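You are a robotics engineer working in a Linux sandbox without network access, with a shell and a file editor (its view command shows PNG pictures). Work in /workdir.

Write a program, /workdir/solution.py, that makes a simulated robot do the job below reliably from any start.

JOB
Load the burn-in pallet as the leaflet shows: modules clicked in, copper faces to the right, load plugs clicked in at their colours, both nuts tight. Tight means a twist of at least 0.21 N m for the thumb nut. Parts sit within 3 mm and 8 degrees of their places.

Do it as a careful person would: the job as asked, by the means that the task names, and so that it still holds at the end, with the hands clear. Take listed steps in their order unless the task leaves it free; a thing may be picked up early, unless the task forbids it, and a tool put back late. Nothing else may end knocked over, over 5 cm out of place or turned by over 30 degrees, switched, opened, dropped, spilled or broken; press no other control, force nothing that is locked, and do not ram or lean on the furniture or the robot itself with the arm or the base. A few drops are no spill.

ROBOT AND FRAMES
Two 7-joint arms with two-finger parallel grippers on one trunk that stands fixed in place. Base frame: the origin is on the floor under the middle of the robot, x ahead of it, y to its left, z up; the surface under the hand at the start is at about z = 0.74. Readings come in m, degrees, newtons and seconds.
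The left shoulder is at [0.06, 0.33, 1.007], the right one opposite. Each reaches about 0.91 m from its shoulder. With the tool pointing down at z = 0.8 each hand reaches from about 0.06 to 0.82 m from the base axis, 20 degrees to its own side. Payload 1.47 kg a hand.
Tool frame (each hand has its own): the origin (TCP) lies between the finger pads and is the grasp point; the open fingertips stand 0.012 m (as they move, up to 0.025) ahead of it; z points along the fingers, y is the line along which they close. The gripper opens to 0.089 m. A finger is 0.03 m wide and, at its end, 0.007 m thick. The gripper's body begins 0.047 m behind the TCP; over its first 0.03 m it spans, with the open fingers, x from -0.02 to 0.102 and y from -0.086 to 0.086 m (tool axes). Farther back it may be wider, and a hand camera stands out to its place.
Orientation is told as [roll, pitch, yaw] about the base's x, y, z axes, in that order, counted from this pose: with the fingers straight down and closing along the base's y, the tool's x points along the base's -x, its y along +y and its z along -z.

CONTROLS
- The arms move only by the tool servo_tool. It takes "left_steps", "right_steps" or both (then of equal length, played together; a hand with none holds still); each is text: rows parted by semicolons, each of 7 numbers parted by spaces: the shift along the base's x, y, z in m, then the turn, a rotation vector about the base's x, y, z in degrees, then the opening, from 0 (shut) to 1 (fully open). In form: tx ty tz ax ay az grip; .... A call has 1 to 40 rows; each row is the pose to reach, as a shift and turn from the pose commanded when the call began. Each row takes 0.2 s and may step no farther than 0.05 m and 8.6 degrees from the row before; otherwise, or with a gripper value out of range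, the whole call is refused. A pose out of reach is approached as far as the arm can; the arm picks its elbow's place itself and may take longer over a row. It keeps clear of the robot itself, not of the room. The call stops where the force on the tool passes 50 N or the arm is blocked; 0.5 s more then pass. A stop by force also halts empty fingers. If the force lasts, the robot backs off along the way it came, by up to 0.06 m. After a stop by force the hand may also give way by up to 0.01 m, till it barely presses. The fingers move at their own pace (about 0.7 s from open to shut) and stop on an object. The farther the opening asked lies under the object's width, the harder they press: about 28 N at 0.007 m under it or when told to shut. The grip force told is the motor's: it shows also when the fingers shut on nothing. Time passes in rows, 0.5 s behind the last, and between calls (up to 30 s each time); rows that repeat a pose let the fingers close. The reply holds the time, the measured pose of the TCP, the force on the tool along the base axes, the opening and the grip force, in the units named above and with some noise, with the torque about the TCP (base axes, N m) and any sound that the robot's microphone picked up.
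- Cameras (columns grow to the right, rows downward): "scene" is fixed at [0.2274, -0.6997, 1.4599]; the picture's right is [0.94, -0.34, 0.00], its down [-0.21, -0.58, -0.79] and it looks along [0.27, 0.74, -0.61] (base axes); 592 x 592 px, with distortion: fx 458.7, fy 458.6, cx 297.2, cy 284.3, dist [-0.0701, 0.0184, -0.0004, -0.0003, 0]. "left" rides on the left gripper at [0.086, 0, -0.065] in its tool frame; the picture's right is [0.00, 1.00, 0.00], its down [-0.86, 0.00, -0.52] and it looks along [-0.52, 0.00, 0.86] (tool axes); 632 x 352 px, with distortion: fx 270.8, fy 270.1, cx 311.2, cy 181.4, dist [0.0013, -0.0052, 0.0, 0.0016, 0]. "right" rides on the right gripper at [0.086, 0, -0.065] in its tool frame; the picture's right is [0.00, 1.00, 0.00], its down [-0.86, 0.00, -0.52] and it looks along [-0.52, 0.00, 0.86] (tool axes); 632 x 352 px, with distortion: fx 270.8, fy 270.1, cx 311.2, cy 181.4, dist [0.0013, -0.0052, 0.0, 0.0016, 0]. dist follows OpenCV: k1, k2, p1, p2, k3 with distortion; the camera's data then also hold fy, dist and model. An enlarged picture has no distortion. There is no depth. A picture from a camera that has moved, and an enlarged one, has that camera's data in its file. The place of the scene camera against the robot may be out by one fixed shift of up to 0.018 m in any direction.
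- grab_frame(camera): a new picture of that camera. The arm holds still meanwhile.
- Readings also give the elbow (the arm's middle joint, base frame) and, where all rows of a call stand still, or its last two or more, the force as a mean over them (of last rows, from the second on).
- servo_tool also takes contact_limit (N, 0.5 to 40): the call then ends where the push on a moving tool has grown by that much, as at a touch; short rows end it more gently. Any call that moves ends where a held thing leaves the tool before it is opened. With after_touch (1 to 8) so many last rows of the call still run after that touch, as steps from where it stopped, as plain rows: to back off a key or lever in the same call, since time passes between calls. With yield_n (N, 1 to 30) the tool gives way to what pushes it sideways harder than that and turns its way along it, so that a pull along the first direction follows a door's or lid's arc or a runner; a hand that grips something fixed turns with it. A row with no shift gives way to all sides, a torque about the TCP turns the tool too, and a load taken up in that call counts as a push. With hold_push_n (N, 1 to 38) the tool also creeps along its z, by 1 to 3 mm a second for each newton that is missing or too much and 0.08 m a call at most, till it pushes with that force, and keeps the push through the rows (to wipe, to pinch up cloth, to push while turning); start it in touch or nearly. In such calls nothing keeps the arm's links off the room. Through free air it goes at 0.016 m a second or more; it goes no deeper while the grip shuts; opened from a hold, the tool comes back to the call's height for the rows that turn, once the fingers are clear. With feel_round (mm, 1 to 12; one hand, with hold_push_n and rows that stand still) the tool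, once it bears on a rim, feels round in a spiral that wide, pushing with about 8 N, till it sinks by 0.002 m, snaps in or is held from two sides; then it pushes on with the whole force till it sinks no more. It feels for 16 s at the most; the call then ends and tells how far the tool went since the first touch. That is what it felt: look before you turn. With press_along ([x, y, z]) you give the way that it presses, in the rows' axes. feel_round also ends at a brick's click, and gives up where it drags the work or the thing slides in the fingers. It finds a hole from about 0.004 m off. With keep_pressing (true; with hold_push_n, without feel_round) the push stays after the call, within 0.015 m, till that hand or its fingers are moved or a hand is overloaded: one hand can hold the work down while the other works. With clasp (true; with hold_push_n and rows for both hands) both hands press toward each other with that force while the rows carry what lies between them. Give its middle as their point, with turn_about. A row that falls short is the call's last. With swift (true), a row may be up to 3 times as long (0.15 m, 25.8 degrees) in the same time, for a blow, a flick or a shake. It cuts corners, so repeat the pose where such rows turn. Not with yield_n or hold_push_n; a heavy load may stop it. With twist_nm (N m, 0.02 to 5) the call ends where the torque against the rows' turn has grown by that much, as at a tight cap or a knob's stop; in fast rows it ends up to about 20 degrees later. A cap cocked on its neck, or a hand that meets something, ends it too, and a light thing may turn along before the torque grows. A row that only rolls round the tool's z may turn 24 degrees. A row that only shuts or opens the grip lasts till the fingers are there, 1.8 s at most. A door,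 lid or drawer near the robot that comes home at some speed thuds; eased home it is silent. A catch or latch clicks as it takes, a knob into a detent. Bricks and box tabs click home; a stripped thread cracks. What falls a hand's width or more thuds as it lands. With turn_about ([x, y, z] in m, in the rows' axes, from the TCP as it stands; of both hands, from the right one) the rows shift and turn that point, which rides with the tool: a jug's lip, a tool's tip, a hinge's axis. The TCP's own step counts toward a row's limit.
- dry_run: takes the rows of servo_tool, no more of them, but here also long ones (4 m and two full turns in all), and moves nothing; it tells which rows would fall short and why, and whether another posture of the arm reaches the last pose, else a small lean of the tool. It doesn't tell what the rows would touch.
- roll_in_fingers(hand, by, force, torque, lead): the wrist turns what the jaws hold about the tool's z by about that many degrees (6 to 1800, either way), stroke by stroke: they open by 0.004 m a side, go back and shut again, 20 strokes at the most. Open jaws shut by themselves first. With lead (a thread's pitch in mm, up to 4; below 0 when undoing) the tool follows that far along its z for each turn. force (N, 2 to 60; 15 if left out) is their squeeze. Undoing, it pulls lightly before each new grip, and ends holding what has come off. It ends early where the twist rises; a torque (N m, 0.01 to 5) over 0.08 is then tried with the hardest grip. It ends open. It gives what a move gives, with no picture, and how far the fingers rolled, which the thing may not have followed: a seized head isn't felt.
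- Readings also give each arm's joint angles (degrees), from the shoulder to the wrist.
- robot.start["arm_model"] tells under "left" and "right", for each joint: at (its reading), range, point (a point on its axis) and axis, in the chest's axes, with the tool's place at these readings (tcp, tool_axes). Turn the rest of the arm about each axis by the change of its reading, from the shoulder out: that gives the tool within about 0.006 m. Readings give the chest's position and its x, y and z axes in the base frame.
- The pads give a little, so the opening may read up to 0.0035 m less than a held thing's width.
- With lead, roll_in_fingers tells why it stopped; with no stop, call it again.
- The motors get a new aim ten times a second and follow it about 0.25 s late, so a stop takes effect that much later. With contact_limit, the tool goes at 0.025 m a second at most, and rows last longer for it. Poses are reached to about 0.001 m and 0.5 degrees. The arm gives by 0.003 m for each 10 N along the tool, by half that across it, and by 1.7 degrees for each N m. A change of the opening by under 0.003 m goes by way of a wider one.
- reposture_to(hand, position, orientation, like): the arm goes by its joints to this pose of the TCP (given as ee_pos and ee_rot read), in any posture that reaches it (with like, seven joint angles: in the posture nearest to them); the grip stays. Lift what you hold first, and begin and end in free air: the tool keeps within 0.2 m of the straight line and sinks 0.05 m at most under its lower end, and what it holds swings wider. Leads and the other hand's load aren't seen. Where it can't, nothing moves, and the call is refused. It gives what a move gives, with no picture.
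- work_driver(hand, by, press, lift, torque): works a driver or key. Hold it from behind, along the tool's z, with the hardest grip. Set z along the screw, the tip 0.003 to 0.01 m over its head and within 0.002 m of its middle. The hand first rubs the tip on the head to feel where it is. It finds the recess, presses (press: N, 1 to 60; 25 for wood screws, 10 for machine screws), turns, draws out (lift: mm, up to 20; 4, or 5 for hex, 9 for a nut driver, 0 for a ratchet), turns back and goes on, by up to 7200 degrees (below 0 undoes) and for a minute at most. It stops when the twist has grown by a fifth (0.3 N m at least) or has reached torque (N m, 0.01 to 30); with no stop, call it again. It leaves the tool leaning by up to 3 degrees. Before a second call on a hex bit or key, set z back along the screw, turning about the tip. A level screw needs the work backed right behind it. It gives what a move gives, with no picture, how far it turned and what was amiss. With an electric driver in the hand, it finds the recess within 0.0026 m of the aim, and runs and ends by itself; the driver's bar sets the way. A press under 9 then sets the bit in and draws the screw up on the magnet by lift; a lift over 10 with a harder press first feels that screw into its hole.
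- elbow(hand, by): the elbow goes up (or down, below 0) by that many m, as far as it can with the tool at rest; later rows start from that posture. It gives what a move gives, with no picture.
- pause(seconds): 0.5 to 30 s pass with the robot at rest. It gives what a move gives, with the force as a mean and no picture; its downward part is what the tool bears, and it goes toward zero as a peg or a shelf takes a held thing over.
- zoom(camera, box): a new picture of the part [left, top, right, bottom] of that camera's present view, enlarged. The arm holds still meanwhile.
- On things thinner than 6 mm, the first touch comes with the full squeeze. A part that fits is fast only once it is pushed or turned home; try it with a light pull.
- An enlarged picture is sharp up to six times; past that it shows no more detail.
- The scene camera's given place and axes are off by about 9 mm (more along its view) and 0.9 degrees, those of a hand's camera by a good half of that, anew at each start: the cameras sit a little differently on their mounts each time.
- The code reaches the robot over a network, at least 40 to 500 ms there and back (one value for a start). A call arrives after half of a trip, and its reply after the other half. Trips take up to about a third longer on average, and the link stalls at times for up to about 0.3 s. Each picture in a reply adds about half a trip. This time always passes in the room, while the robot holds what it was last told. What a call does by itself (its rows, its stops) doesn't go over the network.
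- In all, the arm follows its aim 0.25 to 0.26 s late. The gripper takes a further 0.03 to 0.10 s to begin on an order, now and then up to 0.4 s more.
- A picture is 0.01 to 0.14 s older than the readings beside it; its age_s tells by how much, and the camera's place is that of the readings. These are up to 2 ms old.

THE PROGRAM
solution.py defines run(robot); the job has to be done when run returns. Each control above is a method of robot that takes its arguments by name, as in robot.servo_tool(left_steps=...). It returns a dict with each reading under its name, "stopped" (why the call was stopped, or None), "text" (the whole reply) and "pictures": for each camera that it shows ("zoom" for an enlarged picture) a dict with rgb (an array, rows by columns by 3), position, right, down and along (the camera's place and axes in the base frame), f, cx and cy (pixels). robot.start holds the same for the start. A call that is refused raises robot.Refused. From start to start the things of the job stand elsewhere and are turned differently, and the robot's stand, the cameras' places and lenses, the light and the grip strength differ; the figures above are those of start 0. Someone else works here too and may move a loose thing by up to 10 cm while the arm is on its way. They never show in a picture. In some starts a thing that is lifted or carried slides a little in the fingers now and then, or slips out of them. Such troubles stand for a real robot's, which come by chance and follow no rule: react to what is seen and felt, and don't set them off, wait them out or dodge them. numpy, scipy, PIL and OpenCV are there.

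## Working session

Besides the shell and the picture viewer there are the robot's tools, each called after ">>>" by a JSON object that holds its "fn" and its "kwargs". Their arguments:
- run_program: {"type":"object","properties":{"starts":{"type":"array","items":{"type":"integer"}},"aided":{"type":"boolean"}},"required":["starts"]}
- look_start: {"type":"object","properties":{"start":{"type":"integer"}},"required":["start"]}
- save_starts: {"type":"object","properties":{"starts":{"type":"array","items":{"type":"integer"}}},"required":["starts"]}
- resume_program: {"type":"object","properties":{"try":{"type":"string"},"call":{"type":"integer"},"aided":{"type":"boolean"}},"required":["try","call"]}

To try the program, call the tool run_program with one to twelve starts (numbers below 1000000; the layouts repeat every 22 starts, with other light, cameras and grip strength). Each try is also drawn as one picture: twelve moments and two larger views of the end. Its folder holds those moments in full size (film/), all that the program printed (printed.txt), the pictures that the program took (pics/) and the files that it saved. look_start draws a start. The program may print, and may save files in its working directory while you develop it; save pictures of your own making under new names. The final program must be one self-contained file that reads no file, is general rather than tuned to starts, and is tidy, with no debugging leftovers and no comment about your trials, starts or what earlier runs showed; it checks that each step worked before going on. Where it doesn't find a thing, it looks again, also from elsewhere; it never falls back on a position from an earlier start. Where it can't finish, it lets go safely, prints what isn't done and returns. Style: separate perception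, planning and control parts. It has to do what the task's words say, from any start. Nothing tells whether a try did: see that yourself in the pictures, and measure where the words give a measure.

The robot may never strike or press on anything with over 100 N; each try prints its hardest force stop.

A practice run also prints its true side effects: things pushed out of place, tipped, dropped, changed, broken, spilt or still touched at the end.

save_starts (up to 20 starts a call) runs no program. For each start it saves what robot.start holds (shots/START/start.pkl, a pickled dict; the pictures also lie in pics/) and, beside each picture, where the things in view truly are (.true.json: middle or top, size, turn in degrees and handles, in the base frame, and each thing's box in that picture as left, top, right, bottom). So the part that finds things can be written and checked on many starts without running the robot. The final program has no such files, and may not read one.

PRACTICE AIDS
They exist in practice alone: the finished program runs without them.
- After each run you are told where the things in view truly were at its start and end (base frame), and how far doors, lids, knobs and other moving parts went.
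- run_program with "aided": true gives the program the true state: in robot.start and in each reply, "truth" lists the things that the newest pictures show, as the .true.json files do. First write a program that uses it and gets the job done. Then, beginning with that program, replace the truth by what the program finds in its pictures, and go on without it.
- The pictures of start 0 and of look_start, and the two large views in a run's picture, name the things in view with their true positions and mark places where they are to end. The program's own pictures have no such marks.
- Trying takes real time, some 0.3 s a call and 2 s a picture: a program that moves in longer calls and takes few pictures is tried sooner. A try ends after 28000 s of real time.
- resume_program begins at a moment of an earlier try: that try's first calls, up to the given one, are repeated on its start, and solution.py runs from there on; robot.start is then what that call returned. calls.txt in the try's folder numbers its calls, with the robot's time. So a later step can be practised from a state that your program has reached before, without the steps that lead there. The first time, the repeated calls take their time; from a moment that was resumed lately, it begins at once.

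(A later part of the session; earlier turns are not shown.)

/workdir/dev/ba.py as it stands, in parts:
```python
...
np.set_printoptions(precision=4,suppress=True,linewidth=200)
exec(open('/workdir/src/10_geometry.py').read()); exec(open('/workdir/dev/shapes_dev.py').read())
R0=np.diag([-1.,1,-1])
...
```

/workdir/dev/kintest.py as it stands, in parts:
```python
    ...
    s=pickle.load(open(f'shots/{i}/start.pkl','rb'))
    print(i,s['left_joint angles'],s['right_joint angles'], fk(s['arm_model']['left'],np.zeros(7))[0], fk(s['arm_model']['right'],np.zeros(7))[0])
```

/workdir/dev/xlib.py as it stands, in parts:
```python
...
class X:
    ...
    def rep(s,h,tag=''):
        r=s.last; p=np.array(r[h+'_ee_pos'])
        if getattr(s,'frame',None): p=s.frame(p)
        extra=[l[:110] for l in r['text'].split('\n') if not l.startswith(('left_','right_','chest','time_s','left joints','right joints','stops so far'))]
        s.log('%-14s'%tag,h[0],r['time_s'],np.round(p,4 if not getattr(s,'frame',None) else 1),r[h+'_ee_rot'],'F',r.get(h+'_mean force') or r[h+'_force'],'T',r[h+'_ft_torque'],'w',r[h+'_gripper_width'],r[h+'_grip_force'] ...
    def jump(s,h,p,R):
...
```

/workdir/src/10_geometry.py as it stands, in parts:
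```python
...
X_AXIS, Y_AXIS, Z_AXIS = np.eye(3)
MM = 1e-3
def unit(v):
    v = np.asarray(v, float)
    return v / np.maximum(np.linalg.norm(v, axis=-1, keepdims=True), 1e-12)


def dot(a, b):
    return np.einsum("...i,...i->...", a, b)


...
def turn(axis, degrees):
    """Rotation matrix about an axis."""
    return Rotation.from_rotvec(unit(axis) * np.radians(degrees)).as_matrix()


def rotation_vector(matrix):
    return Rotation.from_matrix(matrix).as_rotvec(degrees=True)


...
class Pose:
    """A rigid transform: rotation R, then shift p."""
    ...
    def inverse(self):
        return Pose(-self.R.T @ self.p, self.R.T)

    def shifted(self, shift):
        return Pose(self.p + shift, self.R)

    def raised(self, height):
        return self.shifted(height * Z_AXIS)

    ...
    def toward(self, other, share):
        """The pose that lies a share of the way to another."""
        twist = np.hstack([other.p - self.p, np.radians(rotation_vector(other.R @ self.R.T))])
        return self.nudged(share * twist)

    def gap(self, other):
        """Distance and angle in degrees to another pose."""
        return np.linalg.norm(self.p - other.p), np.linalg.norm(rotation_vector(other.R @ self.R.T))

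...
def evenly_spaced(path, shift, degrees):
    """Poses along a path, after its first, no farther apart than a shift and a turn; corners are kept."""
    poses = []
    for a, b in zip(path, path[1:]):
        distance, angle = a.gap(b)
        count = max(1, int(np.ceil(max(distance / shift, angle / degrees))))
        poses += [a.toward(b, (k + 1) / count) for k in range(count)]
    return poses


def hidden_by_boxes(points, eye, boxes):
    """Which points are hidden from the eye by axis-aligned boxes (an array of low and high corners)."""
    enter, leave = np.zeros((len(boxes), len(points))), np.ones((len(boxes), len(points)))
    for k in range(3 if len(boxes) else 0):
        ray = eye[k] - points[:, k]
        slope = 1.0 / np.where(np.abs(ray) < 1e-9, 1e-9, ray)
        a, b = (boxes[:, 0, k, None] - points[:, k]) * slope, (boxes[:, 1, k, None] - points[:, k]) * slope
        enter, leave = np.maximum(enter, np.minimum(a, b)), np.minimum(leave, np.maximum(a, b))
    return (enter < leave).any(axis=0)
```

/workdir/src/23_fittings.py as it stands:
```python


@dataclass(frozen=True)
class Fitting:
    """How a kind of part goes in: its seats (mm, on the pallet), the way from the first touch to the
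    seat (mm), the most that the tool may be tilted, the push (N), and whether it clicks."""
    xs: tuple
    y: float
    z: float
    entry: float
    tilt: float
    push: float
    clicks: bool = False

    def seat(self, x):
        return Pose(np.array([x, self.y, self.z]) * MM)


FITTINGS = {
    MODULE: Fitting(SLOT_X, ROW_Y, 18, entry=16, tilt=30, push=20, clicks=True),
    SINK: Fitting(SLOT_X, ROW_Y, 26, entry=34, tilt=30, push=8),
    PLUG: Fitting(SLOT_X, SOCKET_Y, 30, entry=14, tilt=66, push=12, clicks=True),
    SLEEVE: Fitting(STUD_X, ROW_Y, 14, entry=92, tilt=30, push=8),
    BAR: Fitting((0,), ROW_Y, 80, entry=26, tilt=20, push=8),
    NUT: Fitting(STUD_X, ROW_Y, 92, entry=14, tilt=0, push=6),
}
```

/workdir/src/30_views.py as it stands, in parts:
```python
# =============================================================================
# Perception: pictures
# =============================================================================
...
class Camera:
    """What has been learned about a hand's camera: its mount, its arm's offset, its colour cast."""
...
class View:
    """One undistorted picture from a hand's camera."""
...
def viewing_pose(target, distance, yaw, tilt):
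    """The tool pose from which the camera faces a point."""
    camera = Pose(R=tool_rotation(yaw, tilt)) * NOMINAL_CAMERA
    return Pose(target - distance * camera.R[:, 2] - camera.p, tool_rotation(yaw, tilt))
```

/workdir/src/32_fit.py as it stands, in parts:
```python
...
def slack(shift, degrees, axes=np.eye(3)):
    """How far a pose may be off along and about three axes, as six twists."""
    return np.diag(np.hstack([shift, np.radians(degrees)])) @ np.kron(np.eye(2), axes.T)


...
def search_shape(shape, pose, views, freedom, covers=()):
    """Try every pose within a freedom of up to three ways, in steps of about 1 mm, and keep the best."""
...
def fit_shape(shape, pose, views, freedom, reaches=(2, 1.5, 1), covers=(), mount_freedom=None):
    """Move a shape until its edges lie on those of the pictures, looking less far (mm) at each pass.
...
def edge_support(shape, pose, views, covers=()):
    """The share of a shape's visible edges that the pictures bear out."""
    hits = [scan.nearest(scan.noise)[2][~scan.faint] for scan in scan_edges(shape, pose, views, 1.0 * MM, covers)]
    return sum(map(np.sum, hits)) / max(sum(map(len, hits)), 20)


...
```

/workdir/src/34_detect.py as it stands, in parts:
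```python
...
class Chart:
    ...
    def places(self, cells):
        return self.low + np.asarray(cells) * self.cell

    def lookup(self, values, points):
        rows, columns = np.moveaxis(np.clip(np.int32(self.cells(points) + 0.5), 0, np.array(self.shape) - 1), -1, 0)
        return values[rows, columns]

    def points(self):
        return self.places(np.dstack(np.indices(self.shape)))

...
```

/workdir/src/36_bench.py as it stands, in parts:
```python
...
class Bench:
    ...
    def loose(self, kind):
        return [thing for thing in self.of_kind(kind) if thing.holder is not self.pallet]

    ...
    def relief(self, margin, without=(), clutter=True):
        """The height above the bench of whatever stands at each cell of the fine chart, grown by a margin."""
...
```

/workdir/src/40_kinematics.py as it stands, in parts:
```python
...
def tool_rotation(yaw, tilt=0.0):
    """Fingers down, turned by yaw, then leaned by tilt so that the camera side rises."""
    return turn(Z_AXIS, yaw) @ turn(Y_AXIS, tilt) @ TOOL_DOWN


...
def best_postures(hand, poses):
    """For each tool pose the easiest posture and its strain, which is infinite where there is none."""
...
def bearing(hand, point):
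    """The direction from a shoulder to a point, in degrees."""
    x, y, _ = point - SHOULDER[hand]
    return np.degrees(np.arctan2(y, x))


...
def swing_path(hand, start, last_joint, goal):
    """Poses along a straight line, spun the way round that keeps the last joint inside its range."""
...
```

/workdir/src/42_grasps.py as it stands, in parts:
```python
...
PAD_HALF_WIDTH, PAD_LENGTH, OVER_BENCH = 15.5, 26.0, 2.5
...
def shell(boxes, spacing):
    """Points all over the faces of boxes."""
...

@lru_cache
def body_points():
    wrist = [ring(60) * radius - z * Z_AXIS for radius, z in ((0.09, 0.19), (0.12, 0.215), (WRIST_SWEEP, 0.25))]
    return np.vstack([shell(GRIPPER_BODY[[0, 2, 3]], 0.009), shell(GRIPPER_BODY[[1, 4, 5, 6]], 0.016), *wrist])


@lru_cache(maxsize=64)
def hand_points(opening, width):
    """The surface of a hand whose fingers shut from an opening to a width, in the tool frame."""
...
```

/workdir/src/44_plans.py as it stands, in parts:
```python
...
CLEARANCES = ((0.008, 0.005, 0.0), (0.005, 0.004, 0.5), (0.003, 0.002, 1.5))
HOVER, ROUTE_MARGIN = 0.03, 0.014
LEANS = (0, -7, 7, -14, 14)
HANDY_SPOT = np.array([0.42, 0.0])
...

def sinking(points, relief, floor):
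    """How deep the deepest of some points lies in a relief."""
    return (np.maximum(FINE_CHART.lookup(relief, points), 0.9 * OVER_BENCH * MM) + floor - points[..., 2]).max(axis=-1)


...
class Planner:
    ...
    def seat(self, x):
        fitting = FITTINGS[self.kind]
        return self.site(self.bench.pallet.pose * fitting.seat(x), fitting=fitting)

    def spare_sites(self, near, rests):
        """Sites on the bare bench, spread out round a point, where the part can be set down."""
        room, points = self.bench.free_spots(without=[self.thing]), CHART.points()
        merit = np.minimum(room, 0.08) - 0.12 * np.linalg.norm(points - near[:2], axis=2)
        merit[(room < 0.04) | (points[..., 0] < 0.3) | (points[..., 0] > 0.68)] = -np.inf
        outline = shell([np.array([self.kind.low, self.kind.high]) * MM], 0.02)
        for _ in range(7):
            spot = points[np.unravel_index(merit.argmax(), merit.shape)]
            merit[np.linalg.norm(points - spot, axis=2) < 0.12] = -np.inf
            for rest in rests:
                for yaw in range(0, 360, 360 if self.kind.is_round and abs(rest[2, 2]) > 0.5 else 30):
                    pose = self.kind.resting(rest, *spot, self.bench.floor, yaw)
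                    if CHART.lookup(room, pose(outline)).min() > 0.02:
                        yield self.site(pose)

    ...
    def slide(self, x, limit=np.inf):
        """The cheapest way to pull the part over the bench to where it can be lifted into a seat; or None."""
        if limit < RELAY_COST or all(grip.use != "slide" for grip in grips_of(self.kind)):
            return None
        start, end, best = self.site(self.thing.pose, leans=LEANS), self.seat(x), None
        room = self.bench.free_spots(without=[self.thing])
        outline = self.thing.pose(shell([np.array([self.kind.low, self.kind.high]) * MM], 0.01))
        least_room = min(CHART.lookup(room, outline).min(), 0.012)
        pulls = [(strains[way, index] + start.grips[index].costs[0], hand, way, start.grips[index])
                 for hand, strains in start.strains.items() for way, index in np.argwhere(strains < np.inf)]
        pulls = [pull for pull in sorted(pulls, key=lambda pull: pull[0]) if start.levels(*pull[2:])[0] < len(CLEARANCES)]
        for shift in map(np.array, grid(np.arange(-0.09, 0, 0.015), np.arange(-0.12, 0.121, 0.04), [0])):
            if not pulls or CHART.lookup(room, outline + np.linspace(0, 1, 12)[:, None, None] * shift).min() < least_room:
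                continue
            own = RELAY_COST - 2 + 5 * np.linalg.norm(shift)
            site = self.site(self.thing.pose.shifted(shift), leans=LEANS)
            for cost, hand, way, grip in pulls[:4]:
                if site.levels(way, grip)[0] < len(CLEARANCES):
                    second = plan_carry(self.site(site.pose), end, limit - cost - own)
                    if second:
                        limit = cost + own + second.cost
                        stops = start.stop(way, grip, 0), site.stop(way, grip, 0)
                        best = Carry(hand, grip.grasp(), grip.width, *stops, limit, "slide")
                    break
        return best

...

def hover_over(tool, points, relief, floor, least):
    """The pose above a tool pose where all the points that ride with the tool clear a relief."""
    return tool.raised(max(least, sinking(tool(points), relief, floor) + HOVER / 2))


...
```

```bash
cd /workdir; python3 - <<'E'
import re
p='src/44_plans.py'; s=open(p).read()
i=s.index('def hover_over'); s=s[:i].rstrip()+'\n'
s=s.replace('HOVER, ROUTE_MARGIN = 0.03, 0.014\n','HOVER = 0.03\n')
s=s.replace('''def sinking(points, relief, floor):
    """How deep the deepest of some points lies in a relief."""
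    return (np.maximum(FINE_CHART.lookup(relief, points), 0.9 * OVER_BENCH * MM) + floor - points[..., 2]).max(axis=-1)
''','''def sinking(points, relief, floor, level=0.9 * OVER_BENCH * MM):
    """How deep the deepest of some points lies in a relief that is nowhere lower than a level."""
    return (np.maximum(FINE_CHART.lookup(relief, points), level) + floor - points[..., 2]).max(axis=-1)
''')
s=s.replace('np.arange(-0.09, 0, 0.015)','np.arange(-0.09, 0.02, 0.015)')
s=s.replace('''        outline = shell([np.array([self.kind.low, self.kind.high]) * MM], 0.02)
''','''        outline = part_points(self.kind)
''')
s=s.replace('''        outline = self.thing.pose(shell([np.array([self.kind.low, self.kind.high]) * MM], 0.01))
''','''        outline = self.thing.pose(part_points(self.kind))
''')
s+='''

def next_seat(bench, kind):
    """The seat to fill next, and the loose parts that may go there. Far seats come first."""
    fitting, things = FITTINGS[kind], bench.loose(kind)
    empty = bench.empty_seats(kind)
    if kind is PLUG:
        colour = next(colour for colour in COLOURS if bench.sockets[colour] in empty)
        return bench.sockets[colour], [thing for thing in things if thing.colour == colour]
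    supply = np.mean([thing.middle for thing in things] or [bench.pallet.middle], axis=0)
    return max(empty, key=lambda x: np.linalg.norm(bench.pallet.pose(fitting.seat(x).p) - supply)), things
'''
open(p,'w').write(s)

p='src/42_grasps.py'; s=open(p).read()
s=s.replace('''@lru_cache(maxsize=64)
def hand_points''','''@lru_cache
def part_points(kind):
    return shell([np.array([kind.low, kind.high]) * MM], 0.01)


@lru_cache(maxsize=64)
def hand_points''')
open(p,'w').write(s)

p='src/23_fittings.py'; s=open(p).read()
s=s.replace('BAR: Fitting((0,), ROW_Y, 80, entry=26, tilt=20, push=8)','BAR: Fitting((0,), ROW_Y, 80, entry=26, tilt=12, push=8)')
s=s.replace('NUT: Fitting(STUD_X, ROW_Y, 92, entry=14, tilt=0, push=6),\n}','NUT: Fitting(STUD_X, ROW_Y, 100.3, entry=6, tilt=0, push=6),\n}\nTIGHT_NUT_Z, THREAD_PITCH = 92, 1.25')
open(p,'w').write(s)
E
cat > src/46_routes.py <<'E'
# =============================================================================
# Planning: routes and viewpoints
# =============================================================================

ROUTE_MARGIN, SAFE_LEVEL = 0.014, 0.12
PARKED = {"left": Pose((0.30, 0.55, 1.06), tool_rotation(215)), "right": Pose((0.30, -0.55, 1.06), tool_rotation(145))}
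SWEEP_LANES = {"left": (0.47, 0.17), "right": (-0.42, -0.12)}
SWEEP_STATIONS, SWEEP_HEIGHT = ((0.50, 12), (0.59, 31), (0.74, 31)), 1.08


def inward(hand, point):
    """The level direction from a point toward a shoulder."""
    return unit((SHOULDER[hand] - point) * (1, 1, 0))


def hover_over(tool, points, relief, floor, least):
    """The pose above a tool pose where all the points that ride with the tool clear a relief."""
    return tool.raised(max(least, sinking(tool(points), relief, floor) + 0.005))


def plan_route(hand, start, last_joint, goal, points, relief, floor):
    """A path for the points that ride with the tool: up, and across to above the goal.

    It passes over all that could stand on the bench, where the arm reaches that high.
    """
    allowed = max(0.0, *(sinking(pose(points), relief, floor) for pose in (start, goal)))
    routes = []
    for level, pull in grid((SAFE_LEVEL, SAFE_LEVEL / 2), (0.0, 0.05, 0.12, 0.2)):
        first, last = (pose.shifted(pull * inward(hand, pose.p)) for pose in (start, goal))
        across = [first, *swing_path(hand, first, last_joint, last)]
        height = max(pose.p[2] + sinking(pose(points), relief, floor, level) for pose in across)
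        across = [pose.raised(max(height - pose.p[2], 0.0)) for pose in across]
        ends = evenly_spaced([start, across[0]], 0.02, 8.0) + evenly_spaced([across[-1], goal], 0.02, 8.0)
        depth = max(sinking(pose(points), relief, floor) for pose in ends) - allowed
        beyond = np.isinf(best_postures(hand, across + ends)[1]).any()
        detour = max(height - floor - 0.2, 0.0) + pull / 2 + SAFE_LEVEL - level
        routes.append((100 * max(depth, 0.0) + beyond + detour, len(routes), [across[0], *across]))
        if routes[-1][0] < 0.025:
            break
    return min(routes)[2]


def sweep_poses(hand):
    """Tool poses from which a camera sees its half of the bench."""
    for y, stations in zip(SWEEP_LANES[hand], (SWEEP_STATIONS, SWEEP_STATIONS[::-1])):
        for x, tilt in stations:
            R = tool_rotation(180, tilt)
            yield Pose((x, y, SWEEP_HEIGHT) - R @ NOMINAL_CAMERA.p, R)


def calibration_poses(hand, pallet):
    """Tool poses from which a camera sees the pallet from different sides."""
    middle = pallet(BOARD_TOP * MM * Z_AXIS)
    for swing, tilt, distance in ((0, 31, 0.26), (80, 5, 0.27), (0, -10, 0.25), (-80, 5, 0.27)):
        pose = viewing_pose(middle, distance, bearing(hand, middle) + 180 + swing, tilt)
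        poses = [pose.shifted(pull * inward(hand, middle)) for pull in np.arange(0, 0.14, 0.012)]
        easy = np.flatnonzero(best_postures(hand, poses)[1] < 1.5)
        yield poses[easy[0] if len(easy) else -1]


def viewpoints(hand, point, distance, count, points, relief, floor):
    """Tool poses from which a camera faces a point, from directions as different as the arm allows."""
    ways = list(grid((31, 44, 10, 57), (0, -45, 45, -90, 90)))
    for pull in np.arange(0, 0.6, 0.04):
        target = point + pull * unit((HANDY_SPOT[0], SHOULDER[hand][1], point[2]) - point)
        poses = [viewing_pose(target, distance, bearing(hand, target) + 180 + swing, tilt) for tilt, swing in ways]
        poses = [pose.raised(max(sinking(pose(points), relief, floor, SAFE_LEVEL), 0.0)) for pose in poses]
        poses = [pose for pose, strain in zip(poses, best_postures(hand, poses)[1]) if strain < 2.0]
        if len(poses) > 2 * count:
            break
    eyes, chosen = np.array([pose(NOMINAL_CAMERA.p) for pose in poses]), [0]
    while len(chosen) < count:
        chosen.append(np.linalg.norm(eyes[:, None] - eyes[chosen], axis=2).min(axis=1).argmax())
    return [poses[index] for index in chosen]
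E
cat > src/38_held.py <<'E'
# =============================================================================
# Perception: parts in the fingers
# =============================================================================

PAD_MIDDLE = 0.014 * Z_AXIS


def squared_by_pads(planned, actual):
    """A part's pose in the tool frame once the pads have shut on it: centred and square between them."""
    error = actual * planned.inverse()
    slide = (error(PAD_MIDDLE) - PAD_MIDDLE) * (1, 0, 1)
    return planned.turned(turn(Y_AXIS, rotation_vector(error.R)[1]), PAD_MIDDLE).shifted(slide)


def pose_in_fingers(kind, held, view, covers=(), good=SURE):
    """A part's pose in the tool frame, and how well it fits the picture.

    Between the pads a part can only slide, and swing about the line along which they close.
    """
    tool, fits = view.tool, []
    freedom = slack((0.006, 0, 0.007), (0, 6, 0), tool.R)
    for slide, swing in ((0, 0), (0.01, 0), *grid((0, 0.01), (-11, 11, -22, 22, -33, 33))):
        pose = tool * held.turned(turn(Y_AXIS, swing), PAD_MIDDLE).shifted(slide * Z_AXIS)
        pose = fit_shape(kind.shape, search_shape(kind.shape, pose, [view], freedom, covers), [view], freedom, covers=covers)
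        fits.append((tool.inverse() * pose, edge_support(kind.shape, pose, [view], covers)))
        if fits[-1][1] > good:
            break
    return max(fits, key=lambda fit: fit[1])


def farthest_move(kind, before, after):
    """How far the corner of a thing moves that moves most between two poses."""
    return np.linalg.norm(after(kind.corners) - before(kind.corners), axis=1).max()
E
cat > src/50_arm.py <<'E'
# =============================================================================
# Control: one arm
# =============================================================================

FULL_OPENING = 0.089
FAST, STEADY, FINE = 0.047, 0.008, 0.002
ROW_TURN, CALL_ROWS, CALL_TURN = 8.2, 40, 160.0
TREMOR_BY_STEP = ((FINE, STEADY, FAST), (0.0005, 0.0009, 0.0024))
STIFFNESS, LIGHT_TOUCH = 1400.0, 3.0
WHOLE_PICTURE = [0, 0, 632, 352]


class Arm:
    """Moves one hand through absolute poses and keeps its latest readings.

    Rows count from the commanded pose, which the robot does not tell. It is tracked as the aim, with
    a doubt (m) that says how much the readings, which tremble with each move, may correct it.
    """

    def __init__(self, robot, hand):
        self.robot, self.hand, self.camera = robot, hand, Camera()
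        self.reply, self.offsets, self.clicks = robot.start, [], 0
        self.aim, self.doubt, self.opening = self.reading, 0.001, FULL_OPENING

    def _read(self, name):
        return self.reply[f"{self.hand}_{name}"]

    @property
    def reading(self):
        turned = Rotation.from_euler("xyz", self._read("ee_rot"), degrees=True).as_matrix()
        return Pose(self._read("ee_pos"), turned @ TOOL_DOWN)

    @property
    def offset(self):
        """What to add to the arm's readings so that they agree with its camera's places."""
        return self.camera.shift + (np.median(self.offsets[-25:], axis=0) if self.offsets else 0.0)

    @property
    def pose(self):
        return self.reading.shifted(self.offset)

    @property
    def target(self):
        """The pose that the arm was last told to hold."""
        return self.aim.shifted(self.offset)

    @property
    def joints(self):
        return np.array(self._read("joint angles"))

    @property
    def width(self):
        return self._read("gripper_width")

    @property
    def force(self):
        return np.array(self.reply.get(f"{self.hand}_mean force") or self._read("force"))

    @property
    def stopped(self):
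        return self.reply["stopped"] or ""

    def _note(self, reply):
        self.reply = reply
        self.clicks += any(word in str(reply.get("heard", "")) for word in ("snap", "click"))

    def _servo(self, poses, **options):
        grip = np.clip(self.opening / FULL_OPENING, 0.0, 1.0)
        rows = [(*(pose.p - self.aim.p), *rotation_vector(pose.R @ self.aim.R.T), grip) for pose in poses]
        text = "; ".join(" ".join(f"{value:.5f}" for value in row) for row in rows)
        self._note(self.robot.servo_tool(**{f"{self.hand}_steps": text}, **options))

    def _track(self, path):
        """Update the aim after a call along a path; True if the hand got to its end."""
        distance, angle = path[-1].gap(self.reading)
        if "on the row's line" in self.stopped:
            self.aim, self.doubt = nearest_on(path, self.reading.p), np.hypot(self.doubt, 0.0005)
            return False
        if self.stopped or distance > 0.012 + 2 * self.doubt or angle > 3.0:
            self.aim, self.doubt = self.reading, 0.004
            return False
        steps = [max(shift, 0.004 * degrees) for shift, degrees in map(Pose.gap, path, path[1:])]
        tremor = np.interp(max([step for step in steps if step > 1e-4][-3:], default=FAST), *TREMOR_BY_STEP)
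        trust = self.doubt ** 2 / (self.doubt ** 2 + tremor ** 2 + (np.linalg.norm(self.force) / STIFFNESS) ** 2 / 2)
        self.aim, self.doubt = path[-1].toward(self.reading, trust), np.hypot(self.doubt * np.sqrt(1 - trust), 0.0001)
        return True

    def follow(self, path, step=FAST, **options):
        """Move through the poses of a path; True if the hand arrived."""
        rows = evenly_spaced([self.aim] + [pose.shifted(-self.offset) for pose in path], step, ROW_TURN)
        while rows:
            call = list(itertools.takewhile(lambda pose: self.aim.gap(pose)[1] < CALL_TURN, rows[:CALL_ROWS]))
            rows = rows[len(call):]
            if rows and rows[0].gap(self.aim)[0] < np.inf:
                rows = evenly_spaced([call[-1], *rows], step, ROW_TURN)
            self._servo(call, **options)
            planned = call[-1]
            if not self._track([self.aim, *call]):
                return False
            rows = rows and evenly_spaced([self.aim, planned, *rows], step, ROW_TURN)
        return True

    def creep(self, path, force=LIGHT_TOUCH):
        """Move slowly through the poses of a path; False if something was met on the way."""
        return self.follow(path, 0.005, contact_limit=force)

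    def jump(self, pose):
        """Go to a pose by the joints, into the easiest posture; False if the robot refuses."""
        aim = pose.shifted(-self.offset)
        angles = Rotation.from_matrix(aim.R @ TOOL_DOWN).as_euler("xyz", degrees=True)
        try:
            self._note(self.robot.reposture_to(hand=self.hand, position=aim.p.tolist(), orientation=angles.tolist(),
                                               like=best_postures(self.hand, [pose])[0][0].tolist()))
        except self.robot.Refused:
            return False
        self.doubt = 0.0002
        return self._track([aim, aim])

    def set_fingers(self, opening):
        self.opening = opening
        self._servo([self.aim] * 2)

    def press(self, force, rows=3, **options):
        """Push straight down with a force, then ease off."""
        self._servo([self.aim] * rows, hold_push_n=force, press_along=[0, 0, -1], **options)
        if "the measured one" in self.stopped:
            self.aim, self.doubt = self.reading, 0.0007
        else:
            self.aim, self.doubt = Pose(self.reading.p - self.force / STIFFNESS, self.aim.R), 0.0015
            self.follow([Pose(self.pose.p, self.aim.R)], STEADY)

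    def roll(self, degrees, torque):
        """Turn a nut along its thread; returns how far the fingers rolled, and whether they met the torque."""
        self._note(self.robot.roll_in_fingers(hand=self.hand, by=degrees, force=15, torque=torque,
                                              lead=float(np.sign(degrees)) * THREAD_PITCH))
        self.aim, self.doubt, self.opening = self.reading, 0.001, self.width
        return abs(float(self.reply.get("fingers rolled", 0.0))), "torque asked for" in self.stopped

    def look(self):
        view = View(self.robot.zoom(camera=self.hand, box=WHOLE_PICTURE)["pictures"]["zoom"], self.camera, self.width)
        self.offsets.append(view.tool.p - self.camera.shift - self.reading.p)
        return view
E
python3 - <<'E'
p='/workdir/src/50_arm.py'; s=open(p).read()
old=s[s.index('    def follow(self'):s.index('    def creep(')]
new='''    def follow(self, path, step=FAST, **options):
        """Move through the poses of a path; True if the hand arrived."""
        rows = [pose.shifted(-self.offset) for pose in path]
        while rows:
            rows = evenly_spaced([self.aim, *rows], step, ROW_TURN)
            call = list(itertools.takewhile(lambda pose: self.aim.gap(pose)[1] < CALL_TURN, rows[:CALL_ROWS]))
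            rows = rows[len(call):]
            self._servo(call, **options)
            if not self._track([self.aim, *call]):
                return False
        return True

'''
s=s.replace(old,new); open(p,'w').write(s)
p='/workdir/src/10_geometry.py'; s=open(p).read()
s=s.replace('''        count = max(1, int(np.ceil(max(distance / shift, angle / degrees))))
''','''        count = max(1, int(np.ceil(max(distance / shift, angle / degrees) - 1e-6)))
''')
s=s.replace('''def hidden_by_boxes''','''def nearest_on(path, point):
    """The pose along a path that lies nearest to a point."""
    shares = [np.clip(dot(point - a.p, b.p - a.p) / max(dot(b.p - a.p, b.p - a.p), 1e-12), 0, 1) for a, b in zip(path, path[1:])]
    return min(map(Pose.toward, path, path[1:], shares), key=lambda pose: np.linalg.norm(pose.p - point))


def hidden_by_boxes''')
open(p,'w').write(s)
E
grep -n "stopped in row\|out of reach" runs/010_start22/log.txt | cut -c1-420 | grep "\[" | head -0; grep -h "^     \[" runs/010_start22/log.txt | cut -c1-400 | head -12
```

```text
     ['the right tool went since the first touch: [-0.0019, -0.0015, -0.0012]']
     ['the left tool went since the first touch: [-0.0048, -0.0008, -0.0798]']
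     []
     ['the left tool went since the first touch: [-0.0016, 0.0023, -0.0264]', 'stopped in row 3 (left hand): it sank and bears again, or is held from two sides; the commanded pose is now the measured one']
     ['the right tool went since the first touch: [-0.0022, -0.0021, -0.0053]', 'stopped in row 3 (right hand): it sank and bears again, or is held from two sides; the commanded pose is now the measured one']
     ['fingers rolled: 360.0', 'strokes: 4']
     ['fingers rolled: 1060.0', 'strokes: 7']
     ['fingers rolled: 900.0', 'strokes: 6']
     ['fingers rolled: 11.0', 'strokes: 2', 'stopped: the twist at the wrist rose to the torque asked for']
```

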